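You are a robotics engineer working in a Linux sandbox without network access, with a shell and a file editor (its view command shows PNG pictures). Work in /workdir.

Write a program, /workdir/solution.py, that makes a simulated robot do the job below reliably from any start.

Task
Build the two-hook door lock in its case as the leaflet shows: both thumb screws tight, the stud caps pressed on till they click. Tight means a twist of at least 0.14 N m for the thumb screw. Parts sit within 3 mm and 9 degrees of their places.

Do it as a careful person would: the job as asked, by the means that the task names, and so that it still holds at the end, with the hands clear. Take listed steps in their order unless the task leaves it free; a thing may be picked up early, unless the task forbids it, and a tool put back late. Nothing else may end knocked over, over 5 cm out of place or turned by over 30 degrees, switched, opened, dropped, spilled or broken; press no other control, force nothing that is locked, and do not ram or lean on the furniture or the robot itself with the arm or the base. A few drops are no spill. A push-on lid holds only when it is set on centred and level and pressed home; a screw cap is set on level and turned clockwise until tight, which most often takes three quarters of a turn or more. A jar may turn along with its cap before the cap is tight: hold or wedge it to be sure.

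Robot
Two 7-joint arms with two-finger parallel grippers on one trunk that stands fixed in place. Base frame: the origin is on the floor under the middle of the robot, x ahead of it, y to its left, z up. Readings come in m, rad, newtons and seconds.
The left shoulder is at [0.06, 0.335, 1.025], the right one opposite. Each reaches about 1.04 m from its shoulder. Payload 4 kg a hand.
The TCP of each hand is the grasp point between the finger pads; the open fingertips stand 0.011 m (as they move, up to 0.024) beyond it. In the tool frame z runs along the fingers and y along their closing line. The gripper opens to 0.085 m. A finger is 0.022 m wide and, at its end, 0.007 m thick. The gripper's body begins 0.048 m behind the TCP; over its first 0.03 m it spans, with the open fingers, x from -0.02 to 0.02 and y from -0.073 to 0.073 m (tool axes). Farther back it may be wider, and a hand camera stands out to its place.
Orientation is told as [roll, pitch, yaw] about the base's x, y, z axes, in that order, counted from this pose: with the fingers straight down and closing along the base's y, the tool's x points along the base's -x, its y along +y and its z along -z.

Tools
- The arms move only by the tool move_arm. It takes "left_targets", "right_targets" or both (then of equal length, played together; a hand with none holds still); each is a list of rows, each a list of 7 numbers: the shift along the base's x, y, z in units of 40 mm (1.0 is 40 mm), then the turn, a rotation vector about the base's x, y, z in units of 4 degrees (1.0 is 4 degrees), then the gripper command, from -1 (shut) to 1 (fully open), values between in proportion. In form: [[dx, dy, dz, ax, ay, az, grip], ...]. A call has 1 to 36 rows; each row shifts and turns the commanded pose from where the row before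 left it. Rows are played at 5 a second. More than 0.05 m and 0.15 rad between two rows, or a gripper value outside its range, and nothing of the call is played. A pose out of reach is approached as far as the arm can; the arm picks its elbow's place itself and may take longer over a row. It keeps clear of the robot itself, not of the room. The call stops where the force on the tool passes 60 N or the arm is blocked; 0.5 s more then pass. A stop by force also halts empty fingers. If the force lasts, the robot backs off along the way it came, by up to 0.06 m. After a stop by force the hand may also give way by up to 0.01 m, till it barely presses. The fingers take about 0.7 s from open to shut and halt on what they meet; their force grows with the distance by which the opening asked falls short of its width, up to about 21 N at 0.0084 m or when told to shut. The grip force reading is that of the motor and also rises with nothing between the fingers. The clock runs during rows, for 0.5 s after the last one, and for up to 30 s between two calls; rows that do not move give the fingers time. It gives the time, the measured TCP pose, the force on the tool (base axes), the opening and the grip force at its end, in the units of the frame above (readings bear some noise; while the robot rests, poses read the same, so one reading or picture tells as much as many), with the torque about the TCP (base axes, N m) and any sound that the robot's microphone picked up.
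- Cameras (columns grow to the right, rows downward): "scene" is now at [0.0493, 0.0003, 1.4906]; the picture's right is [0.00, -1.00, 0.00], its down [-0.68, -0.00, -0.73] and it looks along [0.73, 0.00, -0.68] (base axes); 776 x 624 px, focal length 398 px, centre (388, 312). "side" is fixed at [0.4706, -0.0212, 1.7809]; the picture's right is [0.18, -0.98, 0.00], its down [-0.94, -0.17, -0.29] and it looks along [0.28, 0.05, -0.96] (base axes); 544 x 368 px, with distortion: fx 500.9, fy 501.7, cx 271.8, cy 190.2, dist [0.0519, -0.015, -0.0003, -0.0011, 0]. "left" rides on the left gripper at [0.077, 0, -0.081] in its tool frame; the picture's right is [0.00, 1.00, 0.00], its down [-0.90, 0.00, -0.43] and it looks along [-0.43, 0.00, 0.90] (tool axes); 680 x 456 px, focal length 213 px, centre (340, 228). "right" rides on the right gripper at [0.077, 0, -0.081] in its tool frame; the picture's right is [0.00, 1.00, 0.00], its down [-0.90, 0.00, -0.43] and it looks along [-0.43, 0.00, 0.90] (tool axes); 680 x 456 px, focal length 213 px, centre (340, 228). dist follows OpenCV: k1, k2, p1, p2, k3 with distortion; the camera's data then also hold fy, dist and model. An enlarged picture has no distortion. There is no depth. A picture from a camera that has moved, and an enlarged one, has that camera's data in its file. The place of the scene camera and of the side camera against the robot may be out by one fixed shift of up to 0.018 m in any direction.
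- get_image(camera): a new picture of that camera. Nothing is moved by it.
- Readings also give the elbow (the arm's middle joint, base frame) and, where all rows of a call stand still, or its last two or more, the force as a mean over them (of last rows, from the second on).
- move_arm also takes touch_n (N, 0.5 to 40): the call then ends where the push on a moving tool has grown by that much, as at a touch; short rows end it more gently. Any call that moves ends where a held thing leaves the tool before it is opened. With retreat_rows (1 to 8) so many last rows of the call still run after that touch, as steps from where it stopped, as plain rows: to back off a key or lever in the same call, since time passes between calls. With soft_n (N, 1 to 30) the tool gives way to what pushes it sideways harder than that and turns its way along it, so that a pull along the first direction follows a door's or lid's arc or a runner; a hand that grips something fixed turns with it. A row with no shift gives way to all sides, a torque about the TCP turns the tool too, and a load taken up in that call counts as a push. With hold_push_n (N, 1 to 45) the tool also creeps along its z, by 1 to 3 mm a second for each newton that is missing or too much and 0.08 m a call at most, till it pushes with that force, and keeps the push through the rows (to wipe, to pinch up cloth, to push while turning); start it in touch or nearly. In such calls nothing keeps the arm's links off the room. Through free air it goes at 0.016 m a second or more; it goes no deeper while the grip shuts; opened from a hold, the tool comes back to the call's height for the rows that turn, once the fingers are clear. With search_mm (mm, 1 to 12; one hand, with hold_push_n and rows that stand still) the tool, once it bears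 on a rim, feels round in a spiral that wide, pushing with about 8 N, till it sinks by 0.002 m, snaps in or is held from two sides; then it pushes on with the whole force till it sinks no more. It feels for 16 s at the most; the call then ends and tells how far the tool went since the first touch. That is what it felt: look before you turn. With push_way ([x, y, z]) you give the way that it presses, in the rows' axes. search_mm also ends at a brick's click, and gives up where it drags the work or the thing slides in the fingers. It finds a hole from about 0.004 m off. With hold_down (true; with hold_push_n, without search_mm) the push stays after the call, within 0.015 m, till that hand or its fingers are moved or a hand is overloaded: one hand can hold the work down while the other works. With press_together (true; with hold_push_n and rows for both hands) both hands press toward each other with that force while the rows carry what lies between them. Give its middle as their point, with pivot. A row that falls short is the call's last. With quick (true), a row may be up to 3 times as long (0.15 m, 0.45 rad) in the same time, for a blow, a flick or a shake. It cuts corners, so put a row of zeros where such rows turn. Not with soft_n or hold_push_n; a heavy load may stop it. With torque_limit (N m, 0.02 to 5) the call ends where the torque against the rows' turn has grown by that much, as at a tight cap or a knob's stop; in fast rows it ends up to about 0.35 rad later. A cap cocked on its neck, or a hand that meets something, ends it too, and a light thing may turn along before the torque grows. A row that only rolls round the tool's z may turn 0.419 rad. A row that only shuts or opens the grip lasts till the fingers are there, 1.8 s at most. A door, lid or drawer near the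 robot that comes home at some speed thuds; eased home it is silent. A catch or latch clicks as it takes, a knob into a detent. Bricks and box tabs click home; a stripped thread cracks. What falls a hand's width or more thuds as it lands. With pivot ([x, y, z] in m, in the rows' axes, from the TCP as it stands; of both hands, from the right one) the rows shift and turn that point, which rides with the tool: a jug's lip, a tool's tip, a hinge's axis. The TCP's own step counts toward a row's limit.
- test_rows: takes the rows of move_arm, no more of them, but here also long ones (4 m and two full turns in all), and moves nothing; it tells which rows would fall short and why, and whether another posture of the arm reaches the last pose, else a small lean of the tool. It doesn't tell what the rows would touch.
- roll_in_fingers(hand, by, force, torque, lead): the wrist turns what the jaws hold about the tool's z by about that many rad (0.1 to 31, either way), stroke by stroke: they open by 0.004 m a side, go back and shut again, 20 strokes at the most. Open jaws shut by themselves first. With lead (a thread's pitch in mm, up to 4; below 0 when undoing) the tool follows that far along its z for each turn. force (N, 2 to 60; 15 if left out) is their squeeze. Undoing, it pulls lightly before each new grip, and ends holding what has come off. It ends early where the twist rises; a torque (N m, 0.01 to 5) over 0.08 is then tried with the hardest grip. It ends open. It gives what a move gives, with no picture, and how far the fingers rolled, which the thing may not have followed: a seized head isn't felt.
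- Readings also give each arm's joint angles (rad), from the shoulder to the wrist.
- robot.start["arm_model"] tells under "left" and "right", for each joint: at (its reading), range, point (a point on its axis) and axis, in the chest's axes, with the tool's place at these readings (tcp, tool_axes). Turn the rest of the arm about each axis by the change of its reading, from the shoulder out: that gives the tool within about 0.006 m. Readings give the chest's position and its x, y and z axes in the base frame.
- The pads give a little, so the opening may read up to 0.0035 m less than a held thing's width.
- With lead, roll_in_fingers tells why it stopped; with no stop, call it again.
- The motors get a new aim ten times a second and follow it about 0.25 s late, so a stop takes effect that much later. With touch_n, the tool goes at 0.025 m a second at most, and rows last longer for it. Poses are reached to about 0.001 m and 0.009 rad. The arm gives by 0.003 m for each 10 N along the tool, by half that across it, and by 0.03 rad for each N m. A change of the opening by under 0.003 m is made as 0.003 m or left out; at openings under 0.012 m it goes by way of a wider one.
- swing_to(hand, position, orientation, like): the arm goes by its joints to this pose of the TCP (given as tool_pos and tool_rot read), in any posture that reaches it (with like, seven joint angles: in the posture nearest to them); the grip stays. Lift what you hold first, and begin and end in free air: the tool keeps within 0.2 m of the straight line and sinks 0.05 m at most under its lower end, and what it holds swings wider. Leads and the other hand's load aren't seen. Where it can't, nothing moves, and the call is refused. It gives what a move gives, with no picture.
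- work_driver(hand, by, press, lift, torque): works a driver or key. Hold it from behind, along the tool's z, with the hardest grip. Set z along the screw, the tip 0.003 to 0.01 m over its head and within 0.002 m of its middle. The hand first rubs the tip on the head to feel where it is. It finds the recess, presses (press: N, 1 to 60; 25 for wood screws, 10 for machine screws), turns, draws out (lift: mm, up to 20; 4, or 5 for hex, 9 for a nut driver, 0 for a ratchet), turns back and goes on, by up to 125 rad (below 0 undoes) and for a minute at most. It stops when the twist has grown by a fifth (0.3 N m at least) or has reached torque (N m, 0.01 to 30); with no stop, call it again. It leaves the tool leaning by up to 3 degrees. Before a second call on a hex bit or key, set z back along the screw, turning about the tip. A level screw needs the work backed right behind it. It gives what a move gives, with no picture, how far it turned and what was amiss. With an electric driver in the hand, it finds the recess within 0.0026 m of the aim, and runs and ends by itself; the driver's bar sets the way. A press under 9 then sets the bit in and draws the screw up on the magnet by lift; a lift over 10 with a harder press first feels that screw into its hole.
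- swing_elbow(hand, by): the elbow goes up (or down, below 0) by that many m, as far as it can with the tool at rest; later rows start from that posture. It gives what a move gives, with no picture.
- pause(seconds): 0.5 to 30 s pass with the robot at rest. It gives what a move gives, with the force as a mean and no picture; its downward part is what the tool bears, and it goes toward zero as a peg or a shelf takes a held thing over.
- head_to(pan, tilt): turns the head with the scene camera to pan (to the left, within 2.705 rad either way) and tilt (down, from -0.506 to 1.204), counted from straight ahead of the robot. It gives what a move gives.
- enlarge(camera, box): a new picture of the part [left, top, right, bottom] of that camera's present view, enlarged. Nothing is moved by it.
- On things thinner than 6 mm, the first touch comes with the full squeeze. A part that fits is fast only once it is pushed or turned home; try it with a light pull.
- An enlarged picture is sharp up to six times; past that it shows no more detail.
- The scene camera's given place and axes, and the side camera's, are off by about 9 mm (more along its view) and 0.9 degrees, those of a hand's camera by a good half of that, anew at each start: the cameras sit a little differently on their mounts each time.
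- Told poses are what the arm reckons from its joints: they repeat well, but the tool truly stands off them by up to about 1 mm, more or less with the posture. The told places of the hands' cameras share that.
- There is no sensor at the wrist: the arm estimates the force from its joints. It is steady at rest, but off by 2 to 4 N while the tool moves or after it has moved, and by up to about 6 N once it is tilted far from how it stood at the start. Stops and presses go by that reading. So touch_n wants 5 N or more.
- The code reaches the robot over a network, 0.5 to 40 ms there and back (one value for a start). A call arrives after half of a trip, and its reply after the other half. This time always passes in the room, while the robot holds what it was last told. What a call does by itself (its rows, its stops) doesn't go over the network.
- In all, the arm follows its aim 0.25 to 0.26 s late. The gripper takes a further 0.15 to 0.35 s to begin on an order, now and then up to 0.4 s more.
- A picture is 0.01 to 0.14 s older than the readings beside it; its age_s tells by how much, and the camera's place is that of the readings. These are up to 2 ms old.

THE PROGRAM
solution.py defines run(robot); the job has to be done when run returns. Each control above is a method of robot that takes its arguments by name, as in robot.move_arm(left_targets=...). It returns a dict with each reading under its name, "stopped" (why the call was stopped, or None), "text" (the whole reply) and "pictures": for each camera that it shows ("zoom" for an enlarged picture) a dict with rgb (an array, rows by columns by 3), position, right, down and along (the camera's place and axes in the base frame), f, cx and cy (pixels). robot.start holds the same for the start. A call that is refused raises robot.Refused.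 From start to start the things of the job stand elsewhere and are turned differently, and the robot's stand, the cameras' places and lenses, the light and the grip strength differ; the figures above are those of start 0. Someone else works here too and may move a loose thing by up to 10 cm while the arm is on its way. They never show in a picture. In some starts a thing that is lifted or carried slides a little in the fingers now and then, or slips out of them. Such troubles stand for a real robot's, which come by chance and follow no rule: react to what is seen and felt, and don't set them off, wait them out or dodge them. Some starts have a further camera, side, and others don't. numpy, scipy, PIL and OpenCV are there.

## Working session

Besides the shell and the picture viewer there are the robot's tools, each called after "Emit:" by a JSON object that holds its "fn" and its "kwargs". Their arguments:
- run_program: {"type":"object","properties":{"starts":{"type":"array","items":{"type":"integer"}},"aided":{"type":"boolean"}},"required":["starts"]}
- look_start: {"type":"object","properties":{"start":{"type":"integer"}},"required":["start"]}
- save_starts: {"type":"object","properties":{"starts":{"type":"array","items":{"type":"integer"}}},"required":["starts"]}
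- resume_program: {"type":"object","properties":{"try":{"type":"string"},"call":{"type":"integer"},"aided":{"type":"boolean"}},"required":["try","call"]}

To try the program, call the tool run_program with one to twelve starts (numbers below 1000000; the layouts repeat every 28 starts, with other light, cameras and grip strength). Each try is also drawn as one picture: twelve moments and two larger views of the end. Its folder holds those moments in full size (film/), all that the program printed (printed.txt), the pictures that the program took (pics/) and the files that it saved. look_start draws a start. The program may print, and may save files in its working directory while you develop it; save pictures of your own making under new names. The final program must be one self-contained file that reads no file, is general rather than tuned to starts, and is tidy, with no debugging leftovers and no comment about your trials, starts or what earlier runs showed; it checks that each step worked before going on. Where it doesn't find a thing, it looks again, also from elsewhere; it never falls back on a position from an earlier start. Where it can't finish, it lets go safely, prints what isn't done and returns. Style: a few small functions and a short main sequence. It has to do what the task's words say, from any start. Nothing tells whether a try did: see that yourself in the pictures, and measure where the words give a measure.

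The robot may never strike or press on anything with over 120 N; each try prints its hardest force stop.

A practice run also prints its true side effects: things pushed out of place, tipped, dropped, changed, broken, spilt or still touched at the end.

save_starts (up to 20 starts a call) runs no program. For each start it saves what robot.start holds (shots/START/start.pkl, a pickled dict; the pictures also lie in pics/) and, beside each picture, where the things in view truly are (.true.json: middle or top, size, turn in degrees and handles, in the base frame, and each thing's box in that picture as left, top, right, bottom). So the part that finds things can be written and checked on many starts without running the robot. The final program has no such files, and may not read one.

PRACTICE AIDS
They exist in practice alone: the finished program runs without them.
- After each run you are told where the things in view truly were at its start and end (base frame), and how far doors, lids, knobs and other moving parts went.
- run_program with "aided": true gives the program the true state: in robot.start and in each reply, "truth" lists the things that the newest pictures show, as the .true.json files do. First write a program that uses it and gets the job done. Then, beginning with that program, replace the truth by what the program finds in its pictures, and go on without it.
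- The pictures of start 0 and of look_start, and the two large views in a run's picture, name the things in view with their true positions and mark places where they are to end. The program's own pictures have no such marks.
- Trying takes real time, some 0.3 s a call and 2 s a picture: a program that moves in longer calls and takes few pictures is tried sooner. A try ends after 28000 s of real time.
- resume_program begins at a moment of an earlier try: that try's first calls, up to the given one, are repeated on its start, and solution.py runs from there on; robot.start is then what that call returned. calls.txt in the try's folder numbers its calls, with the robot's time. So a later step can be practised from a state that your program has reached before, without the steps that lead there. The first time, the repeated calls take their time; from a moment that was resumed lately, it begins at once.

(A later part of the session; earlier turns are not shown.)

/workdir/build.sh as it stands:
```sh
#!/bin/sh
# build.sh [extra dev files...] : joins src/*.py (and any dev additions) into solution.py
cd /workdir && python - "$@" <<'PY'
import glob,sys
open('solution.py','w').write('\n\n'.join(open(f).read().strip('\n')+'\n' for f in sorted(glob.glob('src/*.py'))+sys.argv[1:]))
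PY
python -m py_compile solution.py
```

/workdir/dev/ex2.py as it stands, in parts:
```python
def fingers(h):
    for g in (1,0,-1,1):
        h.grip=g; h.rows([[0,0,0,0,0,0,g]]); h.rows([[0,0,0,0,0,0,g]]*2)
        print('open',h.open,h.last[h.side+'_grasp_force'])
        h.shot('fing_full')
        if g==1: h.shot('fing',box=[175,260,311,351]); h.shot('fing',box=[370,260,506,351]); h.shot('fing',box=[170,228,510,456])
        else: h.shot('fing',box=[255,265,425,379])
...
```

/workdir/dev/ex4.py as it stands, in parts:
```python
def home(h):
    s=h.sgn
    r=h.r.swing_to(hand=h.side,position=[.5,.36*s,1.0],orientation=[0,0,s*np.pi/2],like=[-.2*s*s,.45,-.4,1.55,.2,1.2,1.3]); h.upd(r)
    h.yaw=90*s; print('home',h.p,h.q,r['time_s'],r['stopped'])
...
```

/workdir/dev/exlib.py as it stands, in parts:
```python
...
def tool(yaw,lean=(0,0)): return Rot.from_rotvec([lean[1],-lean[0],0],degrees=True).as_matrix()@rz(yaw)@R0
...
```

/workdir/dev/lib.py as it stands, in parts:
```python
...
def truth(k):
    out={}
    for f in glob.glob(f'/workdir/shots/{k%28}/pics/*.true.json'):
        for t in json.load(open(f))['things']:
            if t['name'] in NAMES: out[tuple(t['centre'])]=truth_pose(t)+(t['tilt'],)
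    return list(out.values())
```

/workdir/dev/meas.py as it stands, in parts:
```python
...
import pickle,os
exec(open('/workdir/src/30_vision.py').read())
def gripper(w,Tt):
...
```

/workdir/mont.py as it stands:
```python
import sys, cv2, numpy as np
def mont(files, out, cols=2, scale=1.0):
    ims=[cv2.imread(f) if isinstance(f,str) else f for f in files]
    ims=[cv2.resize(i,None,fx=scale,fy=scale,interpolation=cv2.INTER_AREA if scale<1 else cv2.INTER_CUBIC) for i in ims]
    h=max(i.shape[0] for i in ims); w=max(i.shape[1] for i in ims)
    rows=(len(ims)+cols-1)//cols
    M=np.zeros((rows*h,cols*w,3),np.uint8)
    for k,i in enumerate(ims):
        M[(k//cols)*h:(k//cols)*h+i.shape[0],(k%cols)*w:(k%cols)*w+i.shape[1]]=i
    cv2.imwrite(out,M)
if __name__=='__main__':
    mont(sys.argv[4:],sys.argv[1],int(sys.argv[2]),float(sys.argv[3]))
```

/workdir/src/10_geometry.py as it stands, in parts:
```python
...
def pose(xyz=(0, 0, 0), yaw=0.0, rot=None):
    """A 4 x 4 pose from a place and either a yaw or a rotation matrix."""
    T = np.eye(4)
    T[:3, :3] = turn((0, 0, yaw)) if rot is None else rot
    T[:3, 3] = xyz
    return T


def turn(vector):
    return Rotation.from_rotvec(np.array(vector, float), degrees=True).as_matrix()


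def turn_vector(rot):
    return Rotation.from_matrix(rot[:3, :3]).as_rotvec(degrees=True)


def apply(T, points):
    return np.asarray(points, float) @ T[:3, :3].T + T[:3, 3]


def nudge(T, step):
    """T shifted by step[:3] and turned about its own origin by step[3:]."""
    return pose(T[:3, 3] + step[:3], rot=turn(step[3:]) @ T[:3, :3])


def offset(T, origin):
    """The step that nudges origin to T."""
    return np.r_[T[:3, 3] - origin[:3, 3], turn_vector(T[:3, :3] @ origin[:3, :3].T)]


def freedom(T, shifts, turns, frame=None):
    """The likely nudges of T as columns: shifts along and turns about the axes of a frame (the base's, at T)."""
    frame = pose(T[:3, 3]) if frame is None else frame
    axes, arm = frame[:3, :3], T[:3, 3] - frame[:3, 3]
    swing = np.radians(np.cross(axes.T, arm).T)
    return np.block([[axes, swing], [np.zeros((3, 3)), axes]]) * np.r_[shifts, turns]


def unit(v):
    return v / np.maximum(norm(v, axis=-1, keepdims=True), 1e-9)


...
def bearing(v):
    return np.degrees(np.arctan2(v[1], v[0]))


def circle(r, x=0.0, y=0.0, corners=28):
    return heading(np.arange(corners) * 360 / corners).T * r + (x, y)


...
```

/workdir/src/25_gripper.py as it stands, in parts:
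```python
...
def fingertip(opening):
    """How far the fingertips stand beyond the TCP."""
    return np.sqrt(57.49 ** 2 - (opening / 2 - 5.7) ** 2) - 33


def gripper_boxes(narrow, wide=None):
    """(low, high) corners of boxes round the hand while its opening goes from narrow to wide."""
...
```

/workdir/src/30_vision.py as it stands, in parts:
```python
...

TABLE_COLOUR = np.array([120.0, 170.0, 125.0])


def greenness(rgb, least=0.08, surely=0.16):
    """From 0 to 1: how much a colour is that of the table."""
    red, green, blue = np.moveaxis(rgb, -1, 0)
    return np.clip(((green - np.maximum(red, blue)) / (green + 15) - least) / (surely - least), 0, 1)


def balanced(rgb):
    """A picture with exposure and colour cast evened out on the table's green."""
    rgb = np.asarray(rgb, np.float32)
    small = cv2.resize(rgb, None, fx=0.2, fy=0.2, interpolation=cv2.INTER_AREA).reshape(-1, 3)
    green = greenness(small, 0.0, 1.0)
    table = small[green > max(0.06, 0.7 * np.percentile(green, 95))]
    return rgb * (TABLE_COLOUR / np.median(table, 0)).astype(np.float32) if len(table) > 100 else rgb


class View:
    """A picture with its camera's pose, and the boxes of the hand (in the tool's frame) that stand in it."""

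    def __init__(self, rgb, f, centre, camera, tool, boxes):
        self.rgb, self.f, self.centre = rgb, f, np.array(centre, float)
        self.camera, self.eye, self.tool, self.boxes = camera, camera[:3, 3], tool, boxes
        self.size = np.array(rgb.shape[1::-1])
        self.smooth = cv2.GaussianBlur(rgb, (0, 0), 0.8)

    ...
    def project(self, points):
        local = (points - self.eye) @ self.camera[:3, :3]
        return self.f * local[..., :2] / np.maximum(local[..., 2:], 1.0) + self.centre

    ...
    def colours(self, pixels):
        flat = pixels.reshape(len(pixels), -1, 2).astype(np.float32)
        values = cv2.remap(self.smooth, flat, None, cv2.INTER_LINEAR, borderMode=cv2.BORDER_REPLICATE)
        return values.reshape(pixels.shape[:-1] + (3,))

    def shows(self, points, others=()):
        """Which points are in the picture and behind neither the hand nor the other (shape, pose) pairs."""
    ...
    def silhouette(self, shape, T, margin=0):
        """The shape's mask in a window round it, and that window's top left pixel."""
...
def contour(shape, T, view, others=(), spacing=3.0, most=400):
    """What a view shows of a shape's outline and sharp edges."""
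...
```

View /workdir/tmp/a.png

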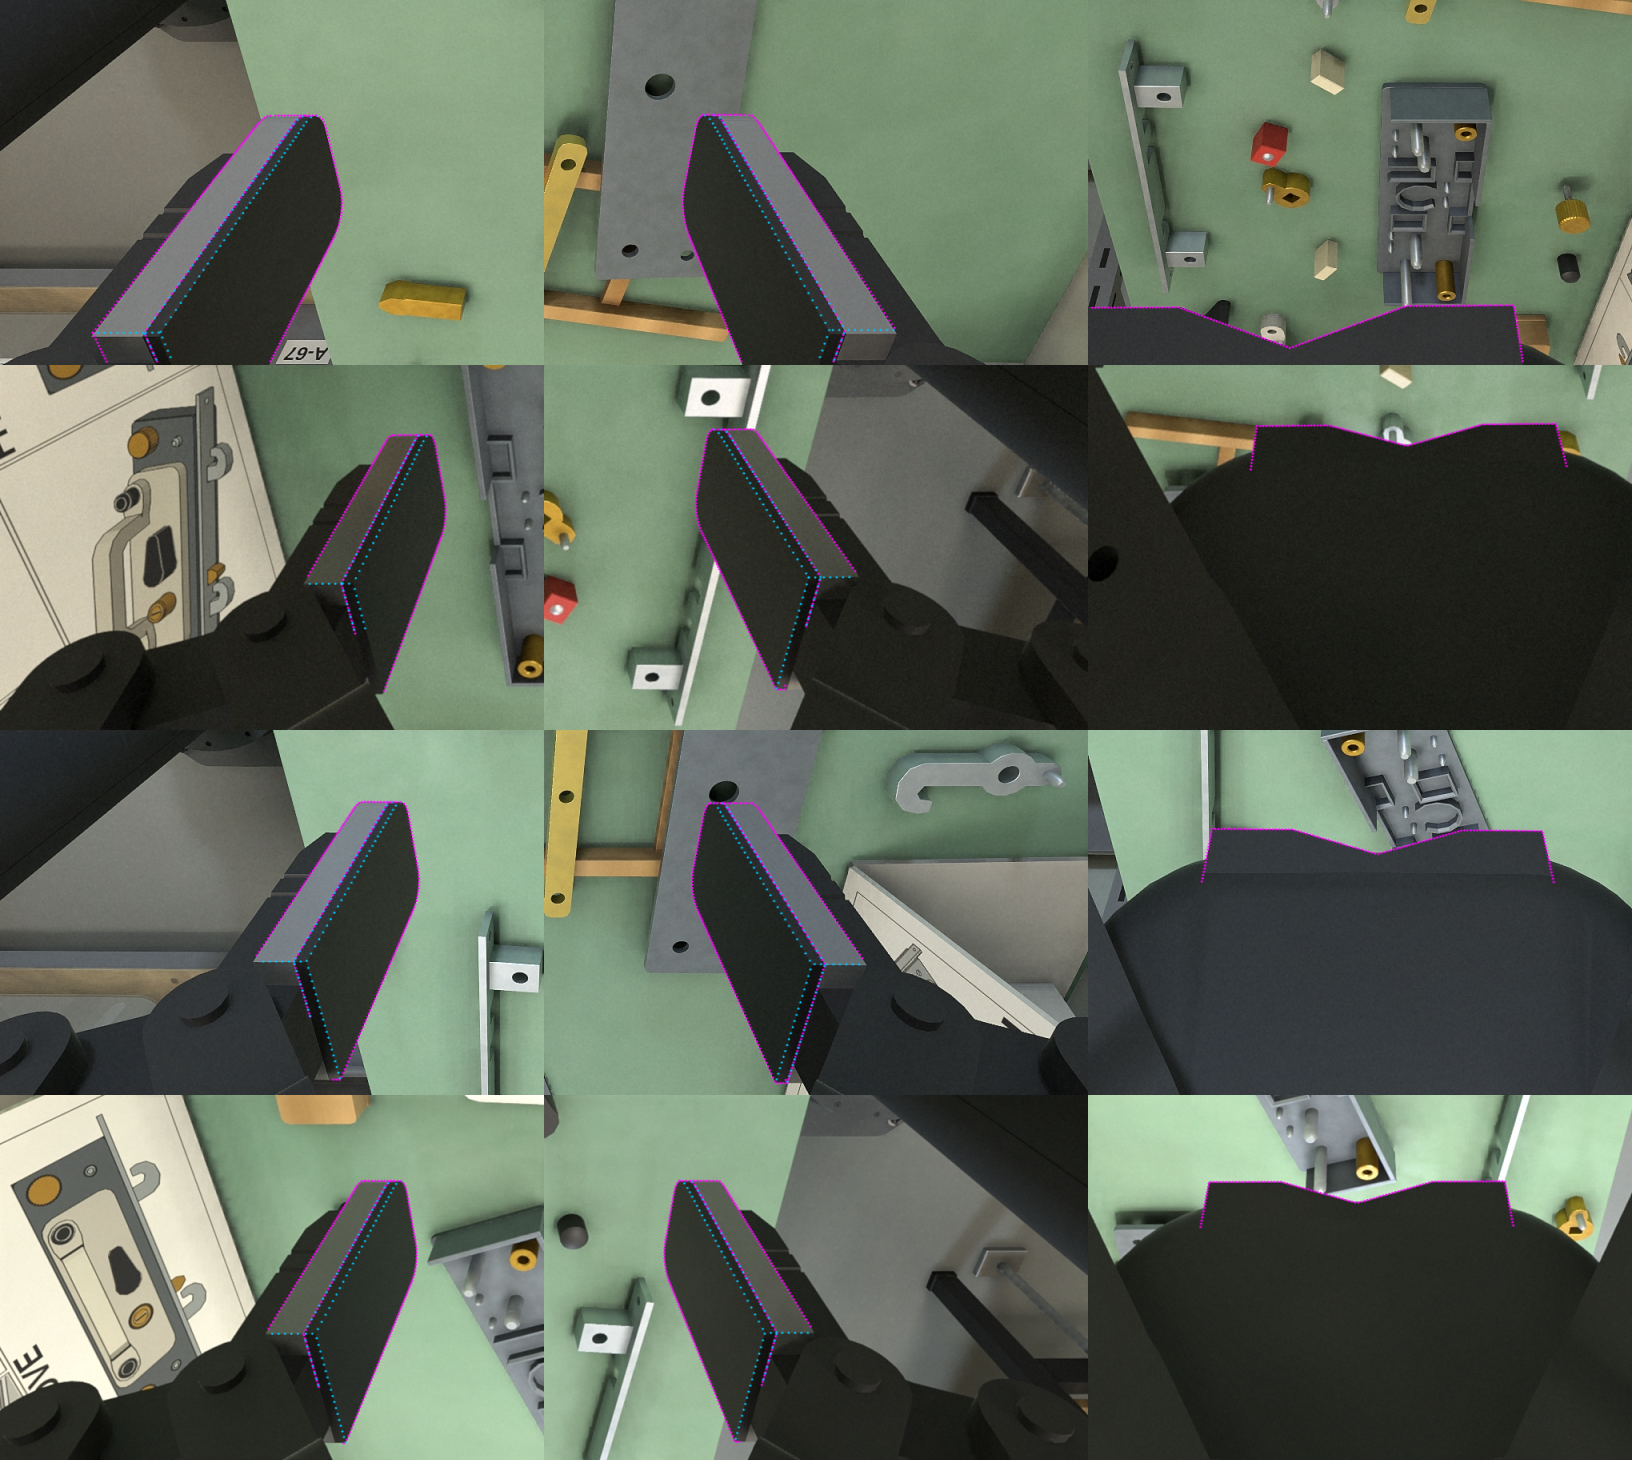

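```bash
cd /workdir && cat > src/40_hand.py <<'E'
# ---------------------------------------------------------------- the hands

DOWN = np.diag([-1.0, 1.0, -1.0])
STILL = np.zeros(6)
PICTURE = np.array([680, 456])
POSTURE = [-0.35, 0.39, -0.4, 1.56, 0.16, 1.22, 0.0]


class Trouble(Exception):
    """A step that did not work out."""


def tool_pose(x, y, z, yaw, lean_x=0.0, lean_y=0.0):
    """The tool at a place and yaw, its fingers leaning from straight down towards +x and +y."""
    return pose((x, y, z), rot=turn((lean_y, -lean_x, 0)) @ turn((0, 0, yaw)) @ DOWN)


def raised(T, by):
    return pose((0, 0, by)) @ T


class Hand:
    """One arm with its gripper and camera."""

    def __init__(self, robot, side, sign):
        self.robot, self.side, self.sign = robot, side, sign
        self.shoulder = 1000 * np.array(robot.start["chest position"]) + (60, 335 * sign, 0)
        self.home = tool_pose(500, 400 * sign, 1000, 180)
        self.asked = FULLY_OPEN
        self.call("swing_to", hand=side, position=list(self.home[:3, 3] / 1000), orientation=[0, 0, sign * np.pi], like=POSTURE)

    def call(self, control, **arguments):
        reply = getattr(self.robot, control)(**arguments)
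        rot = Rotation.from_euler("xyz", reply[self.side + "_tool_rot"]).as_matrix() @ DOWN
        self.tool = self.aim = pose(1000 * np.array(reply[self.side + "_tool_pos"]), rot=rot)
        self.opening, self.force = 1000 * reply[self.side + "_opening"], np.array(reply[self.side + "_force"])
        return reply

    def stance(self, T):
        """The arguments of tool_pose for T, with the yaw in the span that this wrist can turn through."""
        lean = unit(T[:2, 2]) * np.degrees(np.arccos(np.clip(-T[2, 2], -1, 1)))
        yaw = bearing(-(turn((-lean[1], lean[0], 0)) @ T[:3, 0]))
        outward = bearing(T[:3, 3] - self.shoulder)
        return np.r_[T[:3, 3], outward + self.sign * (self.sign * (yaw - outward) % 360), lean]

    def play(self, steps, **options):
        """Plays nudges of the tool as rows, and gives the last reply."""
        for first in range(0, len(steps), 36):
            aim, rows = self.aim, []
            for step in steps[first:first + 36]:
                aim = nudge(aim, step)
                rows.append([float(v) for v in (*step[:3] / 40, *step[3:] / 4, 2 * self.asked / FULLY_OPEN - 1)])
            reply = self.call("move_arm", **{self.side + "_targets": rows}, **options)
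            if reply["stopped"]:
                break
            self.aim = aim
        return reply

    def steps(self, *goals, stride=40.0):
        steps, start = [], self.stance(self.aim)
        for end in map(self.stance, goals):
            count = int(max(norm((end - start)[:3]) / stride, norm((end - start)[3:]) / 7.5)) + 1
            path = [tool_pose(*stance) for stance in np.linspace(start, end, count + 1)]
            steps += [offset(b, a) for a, b in zip(path, path[1:])]
            start = end
        return steps

    def move(self, *goals, stride=40.0):
        """Goes through free air by way of the goals and comes to rest."""
        reply = self.play(self.steps(*goals, stride=stride) + [STILL] * 2)
        miss = offset(self.tool, goals[-1])
        if reply["stopped"] or norm(miss[:3]) > 5 or norm(miss[3:]) > 3:
            self.aim = self.tool
            raise Trouble(f"the {self.side} hand did not get to where it was sent")

    def feel(self, goal, force=6.0, stride=2.0):
        """Goes slowly towards a goal, and tells whether something was touched."""
        return bool(self.play(self.steps(goal, stride=stride), touch_n=force)["stopped"])

    def trim(self, goal, within=(0.3, 0.3, 1.0, 0.4, 0.4, 0.2)):
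        """Settles on a goal nearby. The arm ignores very short steps, so each one is made as a step out and back."""
        for _ in range(5):
            miss = offset(goal, self.tool)
            wrong = np.abs(miss) > within
            if not wrong.any():
                break
            back = np.sign(miss) * wrong * (2, 2, 2, 1.3, 1.3, 1.3)
            change = wrong * (miss - 0.4 * np.clip(miss, -0.7, 0.7))
            self.play([np.where(np.abs(change) < np.abs(back), change - back, 0 * back), 
                       np.where(np.abs(change) < np.abs(back), back, change), STILL, STILL])

    def open_to(self, opening):
        self.asked = float(np.clip(opening, 0, FULLY_OPEN))
        self.play([STILL] * 3)

    def picture(self, box=None):
        if box is None:
            return self.robot.get_image(camera=self.side)["pictures"][self.side]
        return self.robot.enlarge(camera=self.side, box=[int(v) for v in box])["pictures"]["zoom"]

    def gauge_camera(self):
        """Finds how the camera sits on the hand from where it shows the open fingers."""
        self.move(tool_pose(650, 300 * self.sign, 920, 270 * self.sign))
        whole = self.picture()
        self.f = whole["f"]
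        close = [self.picture(box) for box in ((140, 240, 310, 354), (370, 240, 540, 354), (255, 342, 425, 456))]
        told = pose(1000 * np.array(whole["position"]), rot=np.array([whole["right"], whole["down"], whole["along"]]).T)
        self.mount, here = inv(self.tool) @ told, np.eye(4)
        for pictures, shift in (([whole], 5.0), ([whole] + close, 1.5), (close, 1.0)):
            views = [View(p["rgb"].astype(np.float32), p["f"], (p["cx"] - 0.5, p["cy"] - 0.5), self.mount, here, KNUCKLES)
                     for p in pictures]
            found = fit(OPEN_FINGERS, here, freedom(here, [shift] * 3, [0.7] * 3), views)
            self.mount = inv(found.pose) @ self.mount
        return found.support

    def view(self, picture):
        return View(balanced(picture["rgb"]), picture["f"], (picture["cx"] - 0.5, picture["cy"] - 0.5),
                    self.tool @ self.mount, self.tool, gripper_boxes(self.opening)[:7])

    def look(self, points, margin=6.0):
        """An enlarged view of the points, with a margin round them."""
        local = apply(inv(self.tool @ self.mount), points)
        depth = np.maximum(local[:, 2:], 20)
        pixels, rim = self.f * local[:, :2] / depth + PICTURE / 2, self.f * margin / depth
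        low, high = np.clip([(pixels - rim).min(0), (pixels + rim).max(0)], 0, PICTURE)
        size = PICTURE * np.clip(((high - low) / PICTURE).max(), 0.2, 1)
        corner = np.clip((low + high - size) / 2, 0, PICTURE - size)
        return self.view(self.picture(np.round(np.r_[corner, corner + size])))
E
cat > dev/harness.py <<'E'
import pickle as _pk, json as _js, glob as _gl, os as _os, time as _tm
np.set_printoptions(suppress=True,linewidth=200,precision=2)
_N=[0]
NAMES={'lock case':'case','lock hook':'hook','guide block':'guide','drive hub':'hub','strike plunger':'plunger','detent block':'detent','drive bar':'bar','faceplate':'faceplate','lock cover':'cover','square spindle':'spindle','backplate':'backplate','key cylinder':'cylinder','thumb lever':'lever','pull handle':'handle','thumb screw':'screw','stud cap':'cap'}
def start_no(): return int(_os.getcwd().split('start')[-1].split('_')[0])
def truth_pose(t):
    k=NAMES[t['name']]; return k,pose(np.array(t['centre'])*1e3,t['yaw'])@pose(-SHAPES[k].middle)
def truth0():
    out={}
    for f in _gl.glob(f'/workdir/shots/{start_no()%28}/pics/*.true.json'):
        for t in _js.load(open(f))['things']:
            if t['name'] in NAMES: out[tuple(t['centre'])]=truth_pose(t)
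    return list(out.values())
def overlay(v,items,tag,others=()):
    im=v.rgb[:,:,::-1].clip(0,255).astype(np.uint8).copy()
    for shape,T in items:
        c=contour(shape,T,v,others,spacing=5,most=900)
        for u,o in zip(v.project(c.points),c.outline): cv2.circle(im,tuple(np.round(u*16).astype(int)),12,(255,0,255) if o else (255,200,0),-1,cv2.LINE_AA,4)
    cv2.putText(im,tag,(4,16),0,.55,(0,0,255),2); _N[0]+=1; cv2.imwrite(f'o{_N[0]:03d}.jpg',im)
def sp(T): return f"{T[:3,3].round(1)} {turn_vector(T).round(1)}"
E
cat > dev/ex6.py <<'E'
def run(robot):
    L,R=Hand(robot,'left',1),Hand(robot,'right',-1); h=R
    print(h.gauge_camera())
    C=[T for k,T in truth0() if k=='case'][0]; S=SHAPES['case']
    best=None
    for flip in (0,180):
        for tilt in (0,10,-10,20,-20,30,-30):
            G=pose((0,0,0),flip)@pose(rot=turn((0,tilt,0))@DOWN); T=C@G
            r=norm(T[:3,3]+(0,0,20)-309.5*T[:3,2]-h.shoulder); st=h.stance(T); y=h.sign*(st[3]-bearing(T[:3,3]-h.shoulder))
            if r<722 and 35<y<325 and (best is None or abs(tilt)<best[0]): best=(abs(tilt),G,r,tilt)
    G=best[1]; print(best[2:])
    def tool_at(C,tipz,o): 
        T=C@G; T=raised(T,tipz+11*abs(T[2,0])); return T@pose((0,0,-fingertip(o)))
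    h.open_to(70); h.move(raised(tool_at(C,0,60),90))
    v=h.look(apply(C,S.corners)); f=fit(S,C,freedom(C,(3,3,2),(.5,.5,1.5)),[v]); overlay(v,[(S,f.pose)],'case'); print('case',sp(C),sp(f.pose),f.support); C=f.pose
    h.move(raised(tool_at(C,0,70),25))
    v=h.look(apply(C,S.corners)); f=fit(S,C,freedom(C,(1,1,1),(.5,.5,.5)),[v]); overlay(v,[(S,f.pose)],'case'); print('case',sp(f.pose),f.support); C=f.pose
    g=tool_at(C,0,70); t=h.feel(raised(g,-6),stride=1.5); print('touch',t,(h.tool-g)[:3,3],h.force,h.opening)
    h.move(raised(h.tool,5)); f0=h.call('pause',seconds=1)['right_force']
    h.trim(tool_at(C,0.5,60),(.5,.5,.4,.5,.5,.5)); print((h.tool-tool_at(C,0,60))[:3,3],h.force)
    h.open_to(0); print('closed',h.opening,h.force)
    H=inv(h.tool)@C
    h.move(raised(h.tool,45),stride=15); r=h.call('pause',seconds=1); print('lifted',h.opening,f0,r['right_force'],r['right_moment'])
    C=h.tool@H; v=h.look(apply(C,S.corners)); f=fit(S,C,freedom(C,(1,1,2),(2,2,1)),[v]); overlay(v,[(S,f.pose)],'held'); print('held',offset(f.pose,C),f.support)
    D=pose((-85,0,0))@C; h.move(D@inv(H),stride=20)
    print('down',h.feel(raised(h.aim,-50),stride=3),sp(h.tool@H))
    h.open_to(72); h.move(raised(h.tool,90)); h.move(h.home)
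    r=robot.pause(seconds=.5); print(r['text'][:1200])
E
./build.sh dev/harness.py dev/ex6.py; cd dev; python -c "
from lib import *
for k in range(14): print(k,[(T[:3,3].round(),round(bearing(T[:3,0]))) for n,T,_ in truth(k) if n=='case'])"
```

```text
0 [(array([752.,   8., 740.]), -94)]
1 [(array([689., -89., 740.]), -86)]
2 [(array([ 700., -150.,  740.]), -90)]
3 [(array([718.,  86., 740.]), -83)]
4 [(array([ 700., -100.,  740.]), -90)]
5 [(array([717.,  36., 740.]), 41)]
6 [(array([ 694., -200.,  740.]), -88)]
7 [(array([ 680., -121.,  740.]), 89)]
8 [(array([ 688., -133.,  740.]), -91)]
9 [(array([671., -56., 740.]), -88)]
10 [(array([ 715., -128.,  740.]), -100)]
11 [(array([690.,  -9., 740.]), 162)]
12 [(array([666.,  30., 740.]), 91)]
13 [(array([688., -60., 740.]), 109)]
```

Emit:
{"fn": "run_program", "kwargs": {"starts": [0]}}

```text
start 0: the program ran to its end; ended at 60 s after 30 calls; force stops 0; side effects: none; picture: runs/008_start0/film.png
truly, at the start (base frame, m): lock case middle [0.752, 0.008, 0.754], turned -94.0 degrees; lock hook middle [0.619, 0.213, 0.748], turned -76.0 degrees; guide block middle [0.598, 0.067, 0.748], turned 54.0 degrees; lock hook middle [0.707, 0.395, 0.748], turned 4.0 degrees; guide block middle [0.683, 0.174, 0.748], turned -177.0 degrees; drive hub middle [0.541, 0.234, 0.748], turned 137.0 degrees; strike plunger middle [0.586, 0.359, 0.745], turned 170.0 degrees; detent block middle [0.564, 0.411, 0.747], turned -107.0 degrees; drive bar middle [0.743, 0.239, 0.753], turned -90.0 degrees; faceplate middle [0.612, -0.102, 0.749], turned -92.0 degrees; lock cover middle [0.825, 0.248, 0.764], turned 90.0 degrees; square spindle middle [0.835, -0.305, 0.765], turned -90.0 degrees; backplate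 middle [0.767, -0.224, 0.744], turned -104.0 degrees; key cylinder middle [0.604, -0.307, 0.751], turned 158.0 degrees; thumb lever middle [0.705, -0.384, 0.748], turned 175.0 degrees; pull handle middle [0.679, -0.191, 0.761], turned 105.0 degrees
truly, at the end (base frame, m): lock case middle [0.694, 0.004, 0.765], turned -82.0 degrees; lock hook middle [0.619, 0.213, 0.748], turned -76.0 degrees; guide block middle [0.598, 0.067, 0.748], turned 54.0 degrees; lock hook middle [0.707, 0.395, 0.748], turned 4.0 degrees; guide block middle [0.683, 0.174, 0.748], turned -177.0 degrees; drive hub middle [0.541, 0.234, 0.748], turned 137.0 degrees; strike plunger middle [0.586, 0.359, 0.745], turned 170.0 degrees; detent block middle [0.564, 0.411, 0.747], turned -107.0 degrees; drive bar middle [0.743, 0.239, 0.753], turned -90.0 degrees; faceplate middle [0.612, -0.102, 0.749], turned -92.0 degrees; lock cover middle [0.825, 0.248, 0.764], turned 90.0 degrees; square spindle middle [0.835, -0.305, 0.765], turned -90.0 degrees; backplate middle [0.767, -0.224, 0.744], turned -104.0 degrees; key cylinder middle [0.604, -0.307, 0.751], turned 158.0 degrees; thumb lever middle [0.705, -0.384, 0.748], turned 175.0 degrees; pull handle middle [0.679, -0.191, 0.761], turned 105.0 degrees
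0.9046805598164899
(np.float64(706.8708567345905), 30)
case [752.    8.  739.5] [ -0.  -0. -94.] [752.2   8.  740.7] [  0.1   0.1 -93.5] 0.6512013321368721
case [752.1   7.8 740.6] [  0.2   0.2 -93.6] 0.6241804122694589
touch True [-0.1  -1.62 -0.78] [-0.5  0.5  3.6] 70.3
[-0.02 -0.19  0.34] [-0.8  1.6  0.6]
closed 61.9 [-1.2  1.   1.8]
lifted 61.9 [0.9, 0.8, 0.8] [0.1, -1.0, -4.5] [0.12, 0.0, 0.13]
held [ 0.15 -0.11 -0.48  0.6   0.09 -0.07] 0.5128630737028816
down True [667.2   7.9 758.4] [  0.1   0.3 -93.5]
time_s: 59.8
left_tool_pos: [0.5002, 0.3998, 1.0001]
left_tool_rot: [0.003, -0.002, -3.14]
left_force: [-1.1, 0.5, 0.4]
left_mean force: [-1.03, 0.45, 0.51]
left_moment: [0.07, -0.1, 0.17]
left_opening: 0.0852
left_grasp_force: 0.1
left_joint angles: [-0.382, 0.391, -0.316, 1.545, 0.124, 1.23, 0.045]
left_elbow: [0.2049, 0.3939, 1.4151]
right_tool_pos: [0.5, -0.4001, 1.0]
right_tool_rot: [0.004, 0.002, 3.138]
right_force: [1.3, 1.6, 0.5]
right_mean force: [1.35, 1.58, 0.52]
right_moment: [-0.25, 0.07, -0.01]
right_opening: 0.0716
right_grasp_force: 0.0
right_joint angles: [-0.325, 0.377, -0.236, 1.553, 0.096, 1.218, 0.068]
right_elbow: [0.204, -0.3841, 1.416]
chest position: [-0.0, -0.0001, 1.0247]
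chest axes: [[1.0, 0.0, 0.0], [0.0, 1.0, 0.0], [0.0, 0.0, 1.0]]
head pan, tilt: [0.002, 0.75]
```

```bash
cd /workdir/runs/008_start0 && ls . film; python ../../mont.py ../../tmp/a.png 2 1.0 o00*.jpg $(ls film/*|tail -1)
```

```text
.:
calls.txt
film
film.png
o001.jpg
o002.jpg
o003.jpg
pics
printed.txt
solution.py

film:
00_0s.png
01_8s.png
02_16s.png
03_21s.png
04_27s.png
05_33s.png
06_33s.png
07_38s.png
08_44s.png
09_49s.png
10_55s.png
11_60s.png
```

View /workdir/tmp/a.png

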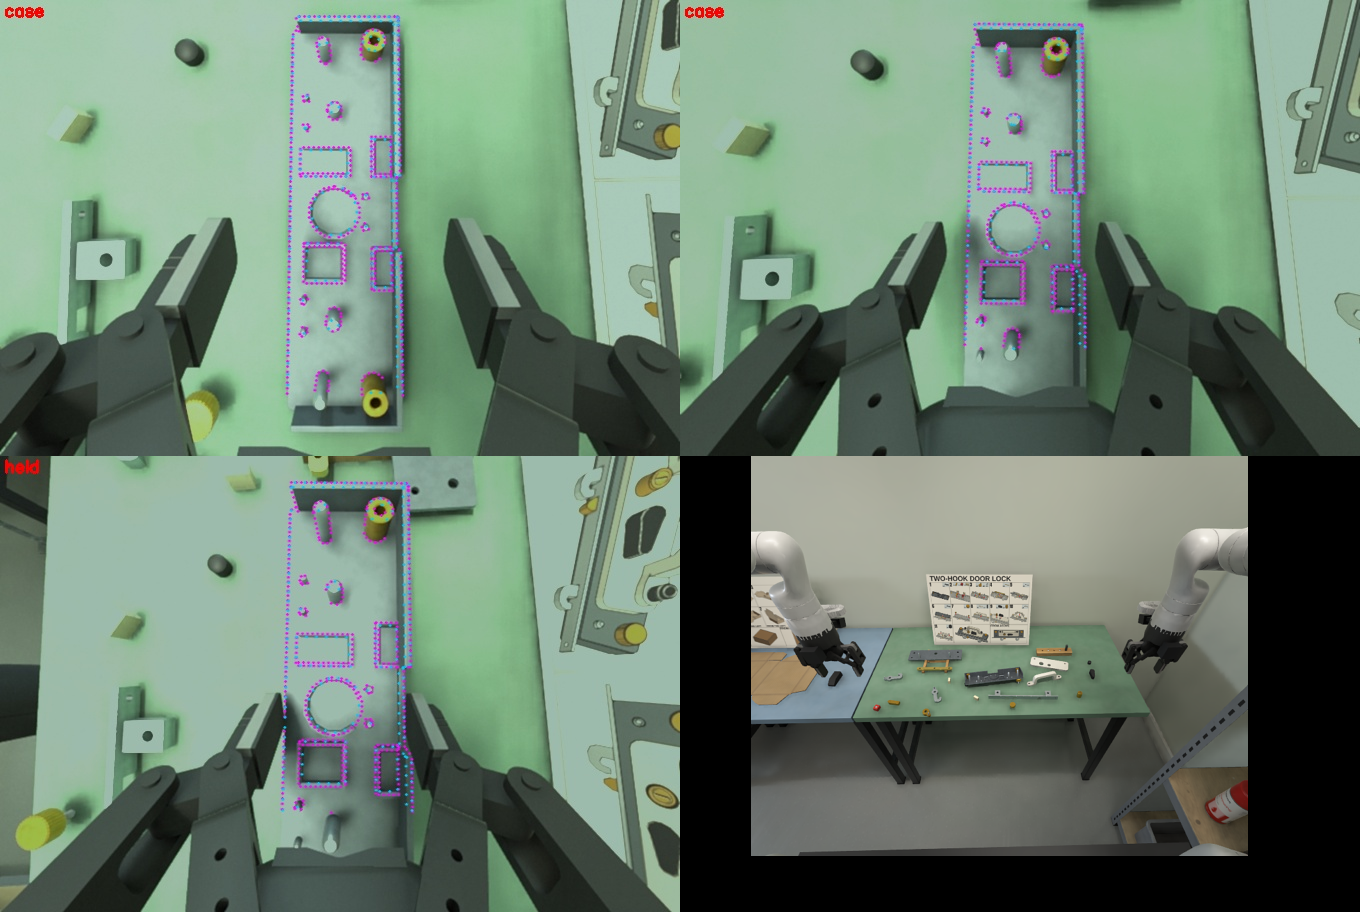

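```bash
cd /workdir
python - <<'E'
import re
s=open('/workdir/src/30_vision.py').read()
a=s.index('TABLE_COLOUR'); b=s.index('def greenness')
s=s[:a]+s[b:]
a=s.index('def balanced'); b=s.index('class View')
s=s[:a]+'''def balanced(rgb):
    """A picture with its exposure evened out on the table's green."""
    rgb = np.asarray(rgb, np.float32)
    table = rgb[::4, ::4, 1][greenness(rgb[::4, ::4]) > 0.5]
    return rgb * np.float32(170 / np.median(table)) if len(table) > 500 else rgb


'''+s[b:]
open('/workdir/src/30_vision.py','w').write(s)
E
cat > dev/sv.py <<'E'
from lib import *
MOUNT=pickle.load(open('/workdir/dev/mounts.pkl','rb'))
KS=(0,1,2,3,4,5,6,7,8,9,10,13)
def survey_views(k):
    L=pickle.load(open(f'/workdir/runs/007_start{k}/log.pkl','rb')); out=[]
    for side,i in (('left',4),('left',8),('right',16),('right',20)):
        t=[balanced(l['pic']['rgb']) for l in L[i:i+4]]; p=L[i]['pic']; T=pose(L[i]['p']*1e3,rot=L[i]['R'])
        out.append(View(np.vstack([np.hstack(t[:2]),np.hstack(t[2:])]),p['f'],(p['cx']-.5,p['cy']-.5),T@MOUNT[k,side],T,gripper_boxes(85.2)[:7]))
    return out
if __name__=='__main__':
    ims=[]
    for k,i in ((2,0),(5,2),(9,1),(13,3)):
        v=survey_views(k)[i]; ims.append(v.rgb[:,:,::-1].clip(0,255).astype(np.uint8))
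    mont(ims,'/workdir/tmp/a.png',2,.7)
E
cd dev && python sv.py
```

```text
(no output)
```

View /workdir/tmp/a.png

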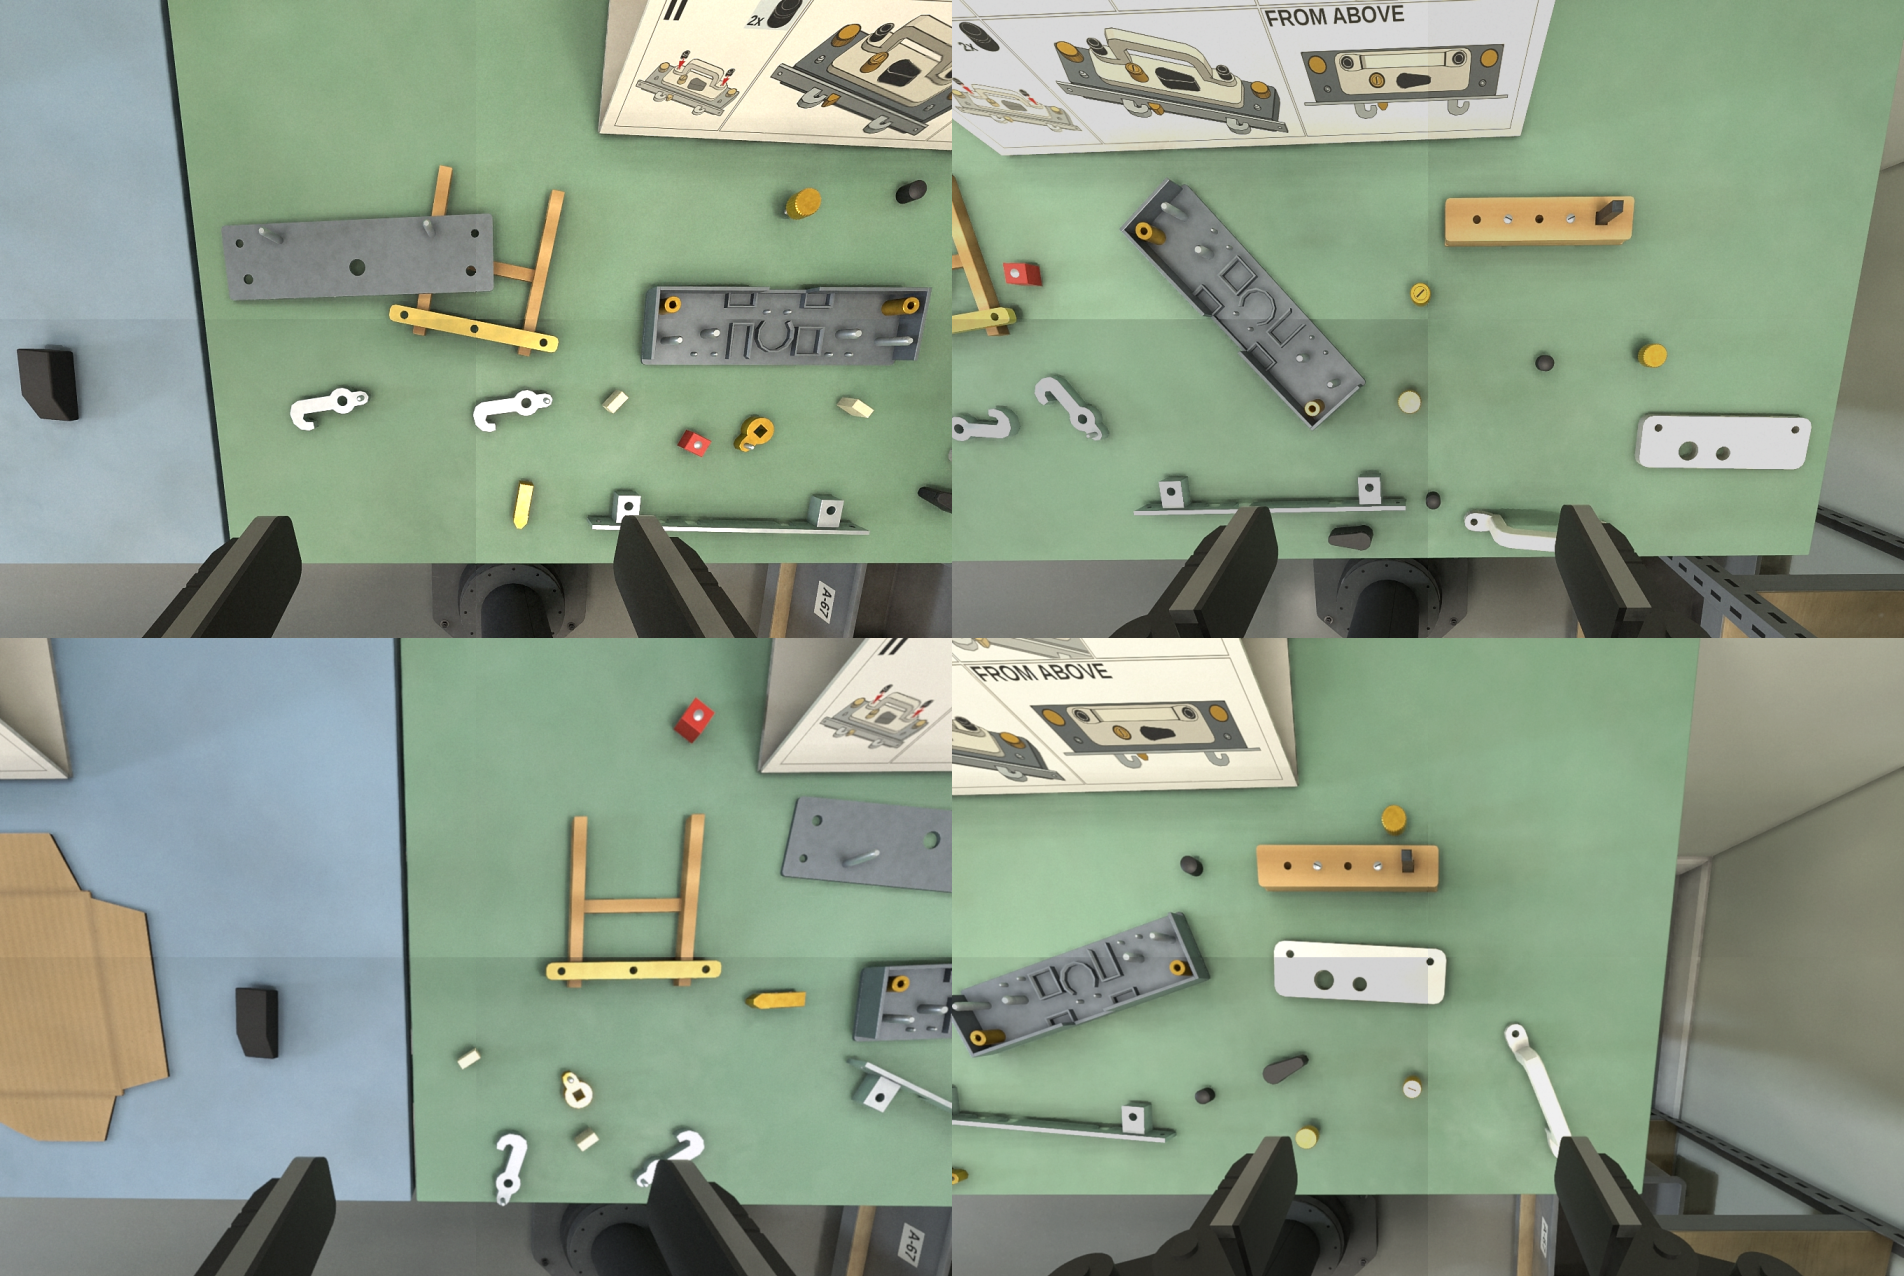

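```bash
cd /workdir/dev && cat > t_bias.py <<'E'
from sv import *
from collections import defaultdict
col=defaultdict(list); sup=defaultdict(list); t0=time.time(); n=0
for k in KS:
    V=survey_views(k); line=f'{k:2d}'
    for side,vs in (('L',V[:2]),('R',V[2:])):
        E=[]
        for v in vs:
            for name,T,tilt in truth(k):
                S=SHAPES[name]
                if tilt or not v.shows(apply(T,S.corners)).all(): continue
                f=fit(S,T,freedom(T,(2,2,0),(0,0,2)),[v]); n+=1; sup[name].append(f.support)
                if f.support>.5: E.append(offset(f.pose@pose(S.middle),T@pose(S.middle))[:2])
                m,c=v.silhouette(S,f.pose); m=cv2.erode(m,np.ones((3,3))); y,x=np.nonzero(m); col[name].append(np.median(v.rgb[y+c[1],x+c[0]],0))
        line+=f' {side} {np.median(E,0)} sd {np.std(E,0)}'
    print(line)
print((time.time()-t0)/n)
for name in col:
    c=np.array(col[name]); w=(c[:,0]-c[:,2])/(c[:,0]+c[:,2]+30); r=(c[:,0]-c[:,1])/(c[:,0]+c[:,1]+30)
    print(f'{name:10s}',len(c),'sup',np.percentile(sup[name],[0,10,50]),'max',np.percentile(c.max(1),[0,50,100]).round(),'warm',np.percentile(w,[0,10,50,100]),'red',np.percentile(r,[0,50,100]))
E
python t_bias.py
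cat > t_rs.py <<'E'
from sv import *
def rect(v,x0,x1,y0,y1,z,s=4):
    X,Y=np.meshgrid(np.arange(x1,x0,-1/s),np.arange(y1,y0,-1/s),indexing='ij'); im=v.colours(v.project(np.stack([X,Y,X*0+z],-1)))[:,:,::-1].clip(0,255).astype(np.uint8).copy()
    for x in range(x0,x1,10): cv2.line(im,(0,(x1-x)*s),(8,(x1-x)*s),(0,0,255)); cv2.putText(im,str(x),(10,(x1-x)*s+4),0,.35,(0,0,255))
    for y in range(y0,y1,20): cv2.line(im,((y1-y)*s,0),((y1-y)*s,8),(0,0,255)); cv2.putText(im,str(y),((y1-y)*s-12,20),0,.35,(0,0,255))
    return im
for k in KS: print(k,[(n,T[:3,3].round(),round(bearing(T[:3,0])),t) for n,T,t in truth(k) if n in('bar','spindle','cover')])
V=survey_views(9); b=[T for n,T,t in truth(9) if n=='bar'][0][:3,3].round(-1).astype(int)
ims=[rect(V[1],b[0]-30,b[0]+150,b[1]-90,b[1]+90,750)]
V=survey_views(13); b=[T for n,T,t in truth(13) if n=='spindle'][0][:3,3].round(-1).astype(int)
ims+=[rect(V[3],b[0]-40,b[0]+40,b[1]-40,b[1]+140,760)]
mont(ims,'/workdir/tmp/a.png',2,1)
E
python t_rs.py
```

```text
 0 L [1.23 0.01] sd [0.5  0.69] R [ 2.03 -0.55] sd [0.77 1.17]
 1 L [ 2.32 -0.4 ] sd [0.49 0.75] R [ 2.86 -1.11] sd [0.55 1.02]
 2 L [ 3.07 -1.76] sd [0.49 0.64] R [ 0.56 -0.26] sd [0.45 1.21]
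 3 L [0.8 0.6] sd [0.41 0.65] R [1.67 1.51] sd [0.46 0.77]
 4 L [ 2.75 -0.43] sd [0.51 0.62] R [2.07 0.38] sd [0.35 0.81]
 5 L [ 0.95 -0.27] sd [0.46 0.69] R [ 1.29 -0.52] sd [0.42 0.67]
 6 L [ 2.91 -0.97] sd [0.66 0.98] R [1.96 0.33] sd [1.12 1.56]
 7 L [ 1.93 -0.09] sd [0.45 0.55] R [ 0.53 -0.19] sd [0.59 0.42]
 8 L [1.78 0.11] sd [0.42 0.54] R [ 2.61 -0.43] sd [0.97 0.85]
 9 L [ 3.63 -0.66] sd [0.86 0.73] R [1.96 0.16] sd [0.62 0.91]
10 L [2.48 0.25] sd [0.33 0.77] R [ 0.53 -0.02] sd [0.53 0.5 ]
13 L [ 0.49 -0.34] sd [0.46 0.51] R [0.4  0.12] sd [0.33 0.78]
0.023481818812864798
case       28 sup [0.51 0.56 0.63] max [123. 137. 163.] warm [-0.08 -0.05 -0.02  0.02] red [-0.04 -0.02  0.01]
hook       62 sup [0.43 0.62 0.66] max [174. 227. 299.] warm [-0.05 -0.03 -0.    0.02] red [-0.05 -0.01  0.01]
guide      63 sup [0.44 0.63 0.73] max [125. 218. 290.] warm [0.01 0.01 0.08 0.18] red [-0.05  0.    0.03]
plunger    30 sup [0.56 0.63 0.72] max [175. 224. 300.] warm [0.   0.08 0.44 0.51] red [-0.    0.09  0.13]
detent     34 sup [0.37 0.75 0.88] max [131. 207. 236.] warm [0.25 0.31 0.39 0.5 ] red [0.24 0.34 0.44]
bar        31 sup [0.74 0.84 0.89] max [192. 216. 246.] warm [0.21 0.23 0.29 0.35] red [0.01 0.04 0.07]
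faceplate  21 sup [0.49 0.55 0.61] max [112. 189. 254.] warm [-0.07 -0.01  0.    0.02] red [-0.08 -0.01  0.01]
cover      14 sup [0.61 0.63 0.72] max [130. 142. 160.] warm [-0.08 -0.07 -0.04 -0.  ] red [-0.06 -0.03 -0.01]
cylinder   27 sup [0.56 0.7  0.83] max [126. 163. 274.] warm [0.01 0.16 0.45 0.51] red [0.   0.07 0.12]
handle     20 sup [0.57 0.64 0.78] max [115. 250. 272.] warm [-0.01  0.    0.04  0.07] red [-0.01  0.    0.03]
hub        28 sup [0.68 0.75 0.81] max [161. 219. 278.] warm [0.01 0.16 0.4  0.53] red [0.   0.07 0.12]
spindle    23 sup [0.49 0.55 0.61] max [58. 74. 88.] warm [0.05 0.06 0.11 0.13] red [-0.01  0.02  0.04]
backplate  25 sup [0.6  0.64 0.75] max [178. 252. 293.] warm [-0.01  0.    0.03  0.07] red [-0.01  0.    0.03]
lever      26 sup [0.29 0.73 0.84] max [34. 80. 96.] warm [-0.04  0.    0.04  0.07] red [-0.07  0.01  0.03]
0 [('bar', array([743., 239., 750.]), -90, 0), ('cover', array([825., 248., 750.]), 90, 0), ('spindle', array([ 835., -305.,  744.]), -90, 0)]
1 [('bar', array([707., 230., 750.]), -88, 0), ('cover', array([784., 232., 750.]), -88, 0), ('spindle', array([ 785., -355.,  744.]), -90, 0)]
2 [('bar', array([698., 105., 750.]), -101, 0), ('cover', array([753., 201., 747.]), -88, 3), ('spindle', array([ 785., -455.,  744.]), -90, 0)]
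3 [('bar', array([692., 329., 750.]), -86, 0), ('cover', array([840., 362., 748.]), -32, 4), ('spindle', array([ 785., -255.,  744.]), -90, 0)]
4 [('bar', array([698., 140., 750.]), -89, 0), ('cover', array([775., 140., 750.]), -89, 0), ('spindle', array([ 785., -405.,  744.]), -90, 0)]
5 [('bar', array([704., 308., 750.]), -81, 0), ('cover', array([766., 407., 748.]), -97, 4), ('spindle', array([ 785., -255.,  744.]), -90, 0)]
6 [('bar', array([683.,  94., 750.]), -99, 0), ('cover', array([759.,  82., 750.]), -99, 0), ('spindle', array([ 785., -455.,  744.]), -90, 0)]
7 [('bar', array([702., 160., 750.]), -91, 0), ('cover', array([852., 252., 740.]), 149, 0), ('spindle', array([ 785., -405.,  744.]), -90, 0)]
8 [('bar', array([704.,  99., 750.]), -90, 0), ('cover', array([847., 161., 746.]), -20, 12), ('spindle', array([ 785., -455.,  744.]), -90, 0)]
9 [('bar', array([695., 251., 750.]), -89, 0), ('cover', array([788.,  21., 740.]), 85, 0), ('spindle', array([ 785., -355.,  744.]), -90, 0)]
10 [('bar', array([695., 159., 750.]), -90, 0), ('cover', array([772., 159., 750.]), -90, 0), ('spindle', array([ 785., -405.,  744.]), -90, 0)]
13 [('bar', array([698., 205., 750.]), -90, 0), ('cover', array([775., 205., 750.]), -90, 0), ('spindle', array([ 785., -355.,  744.]), -90, 0)]
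```

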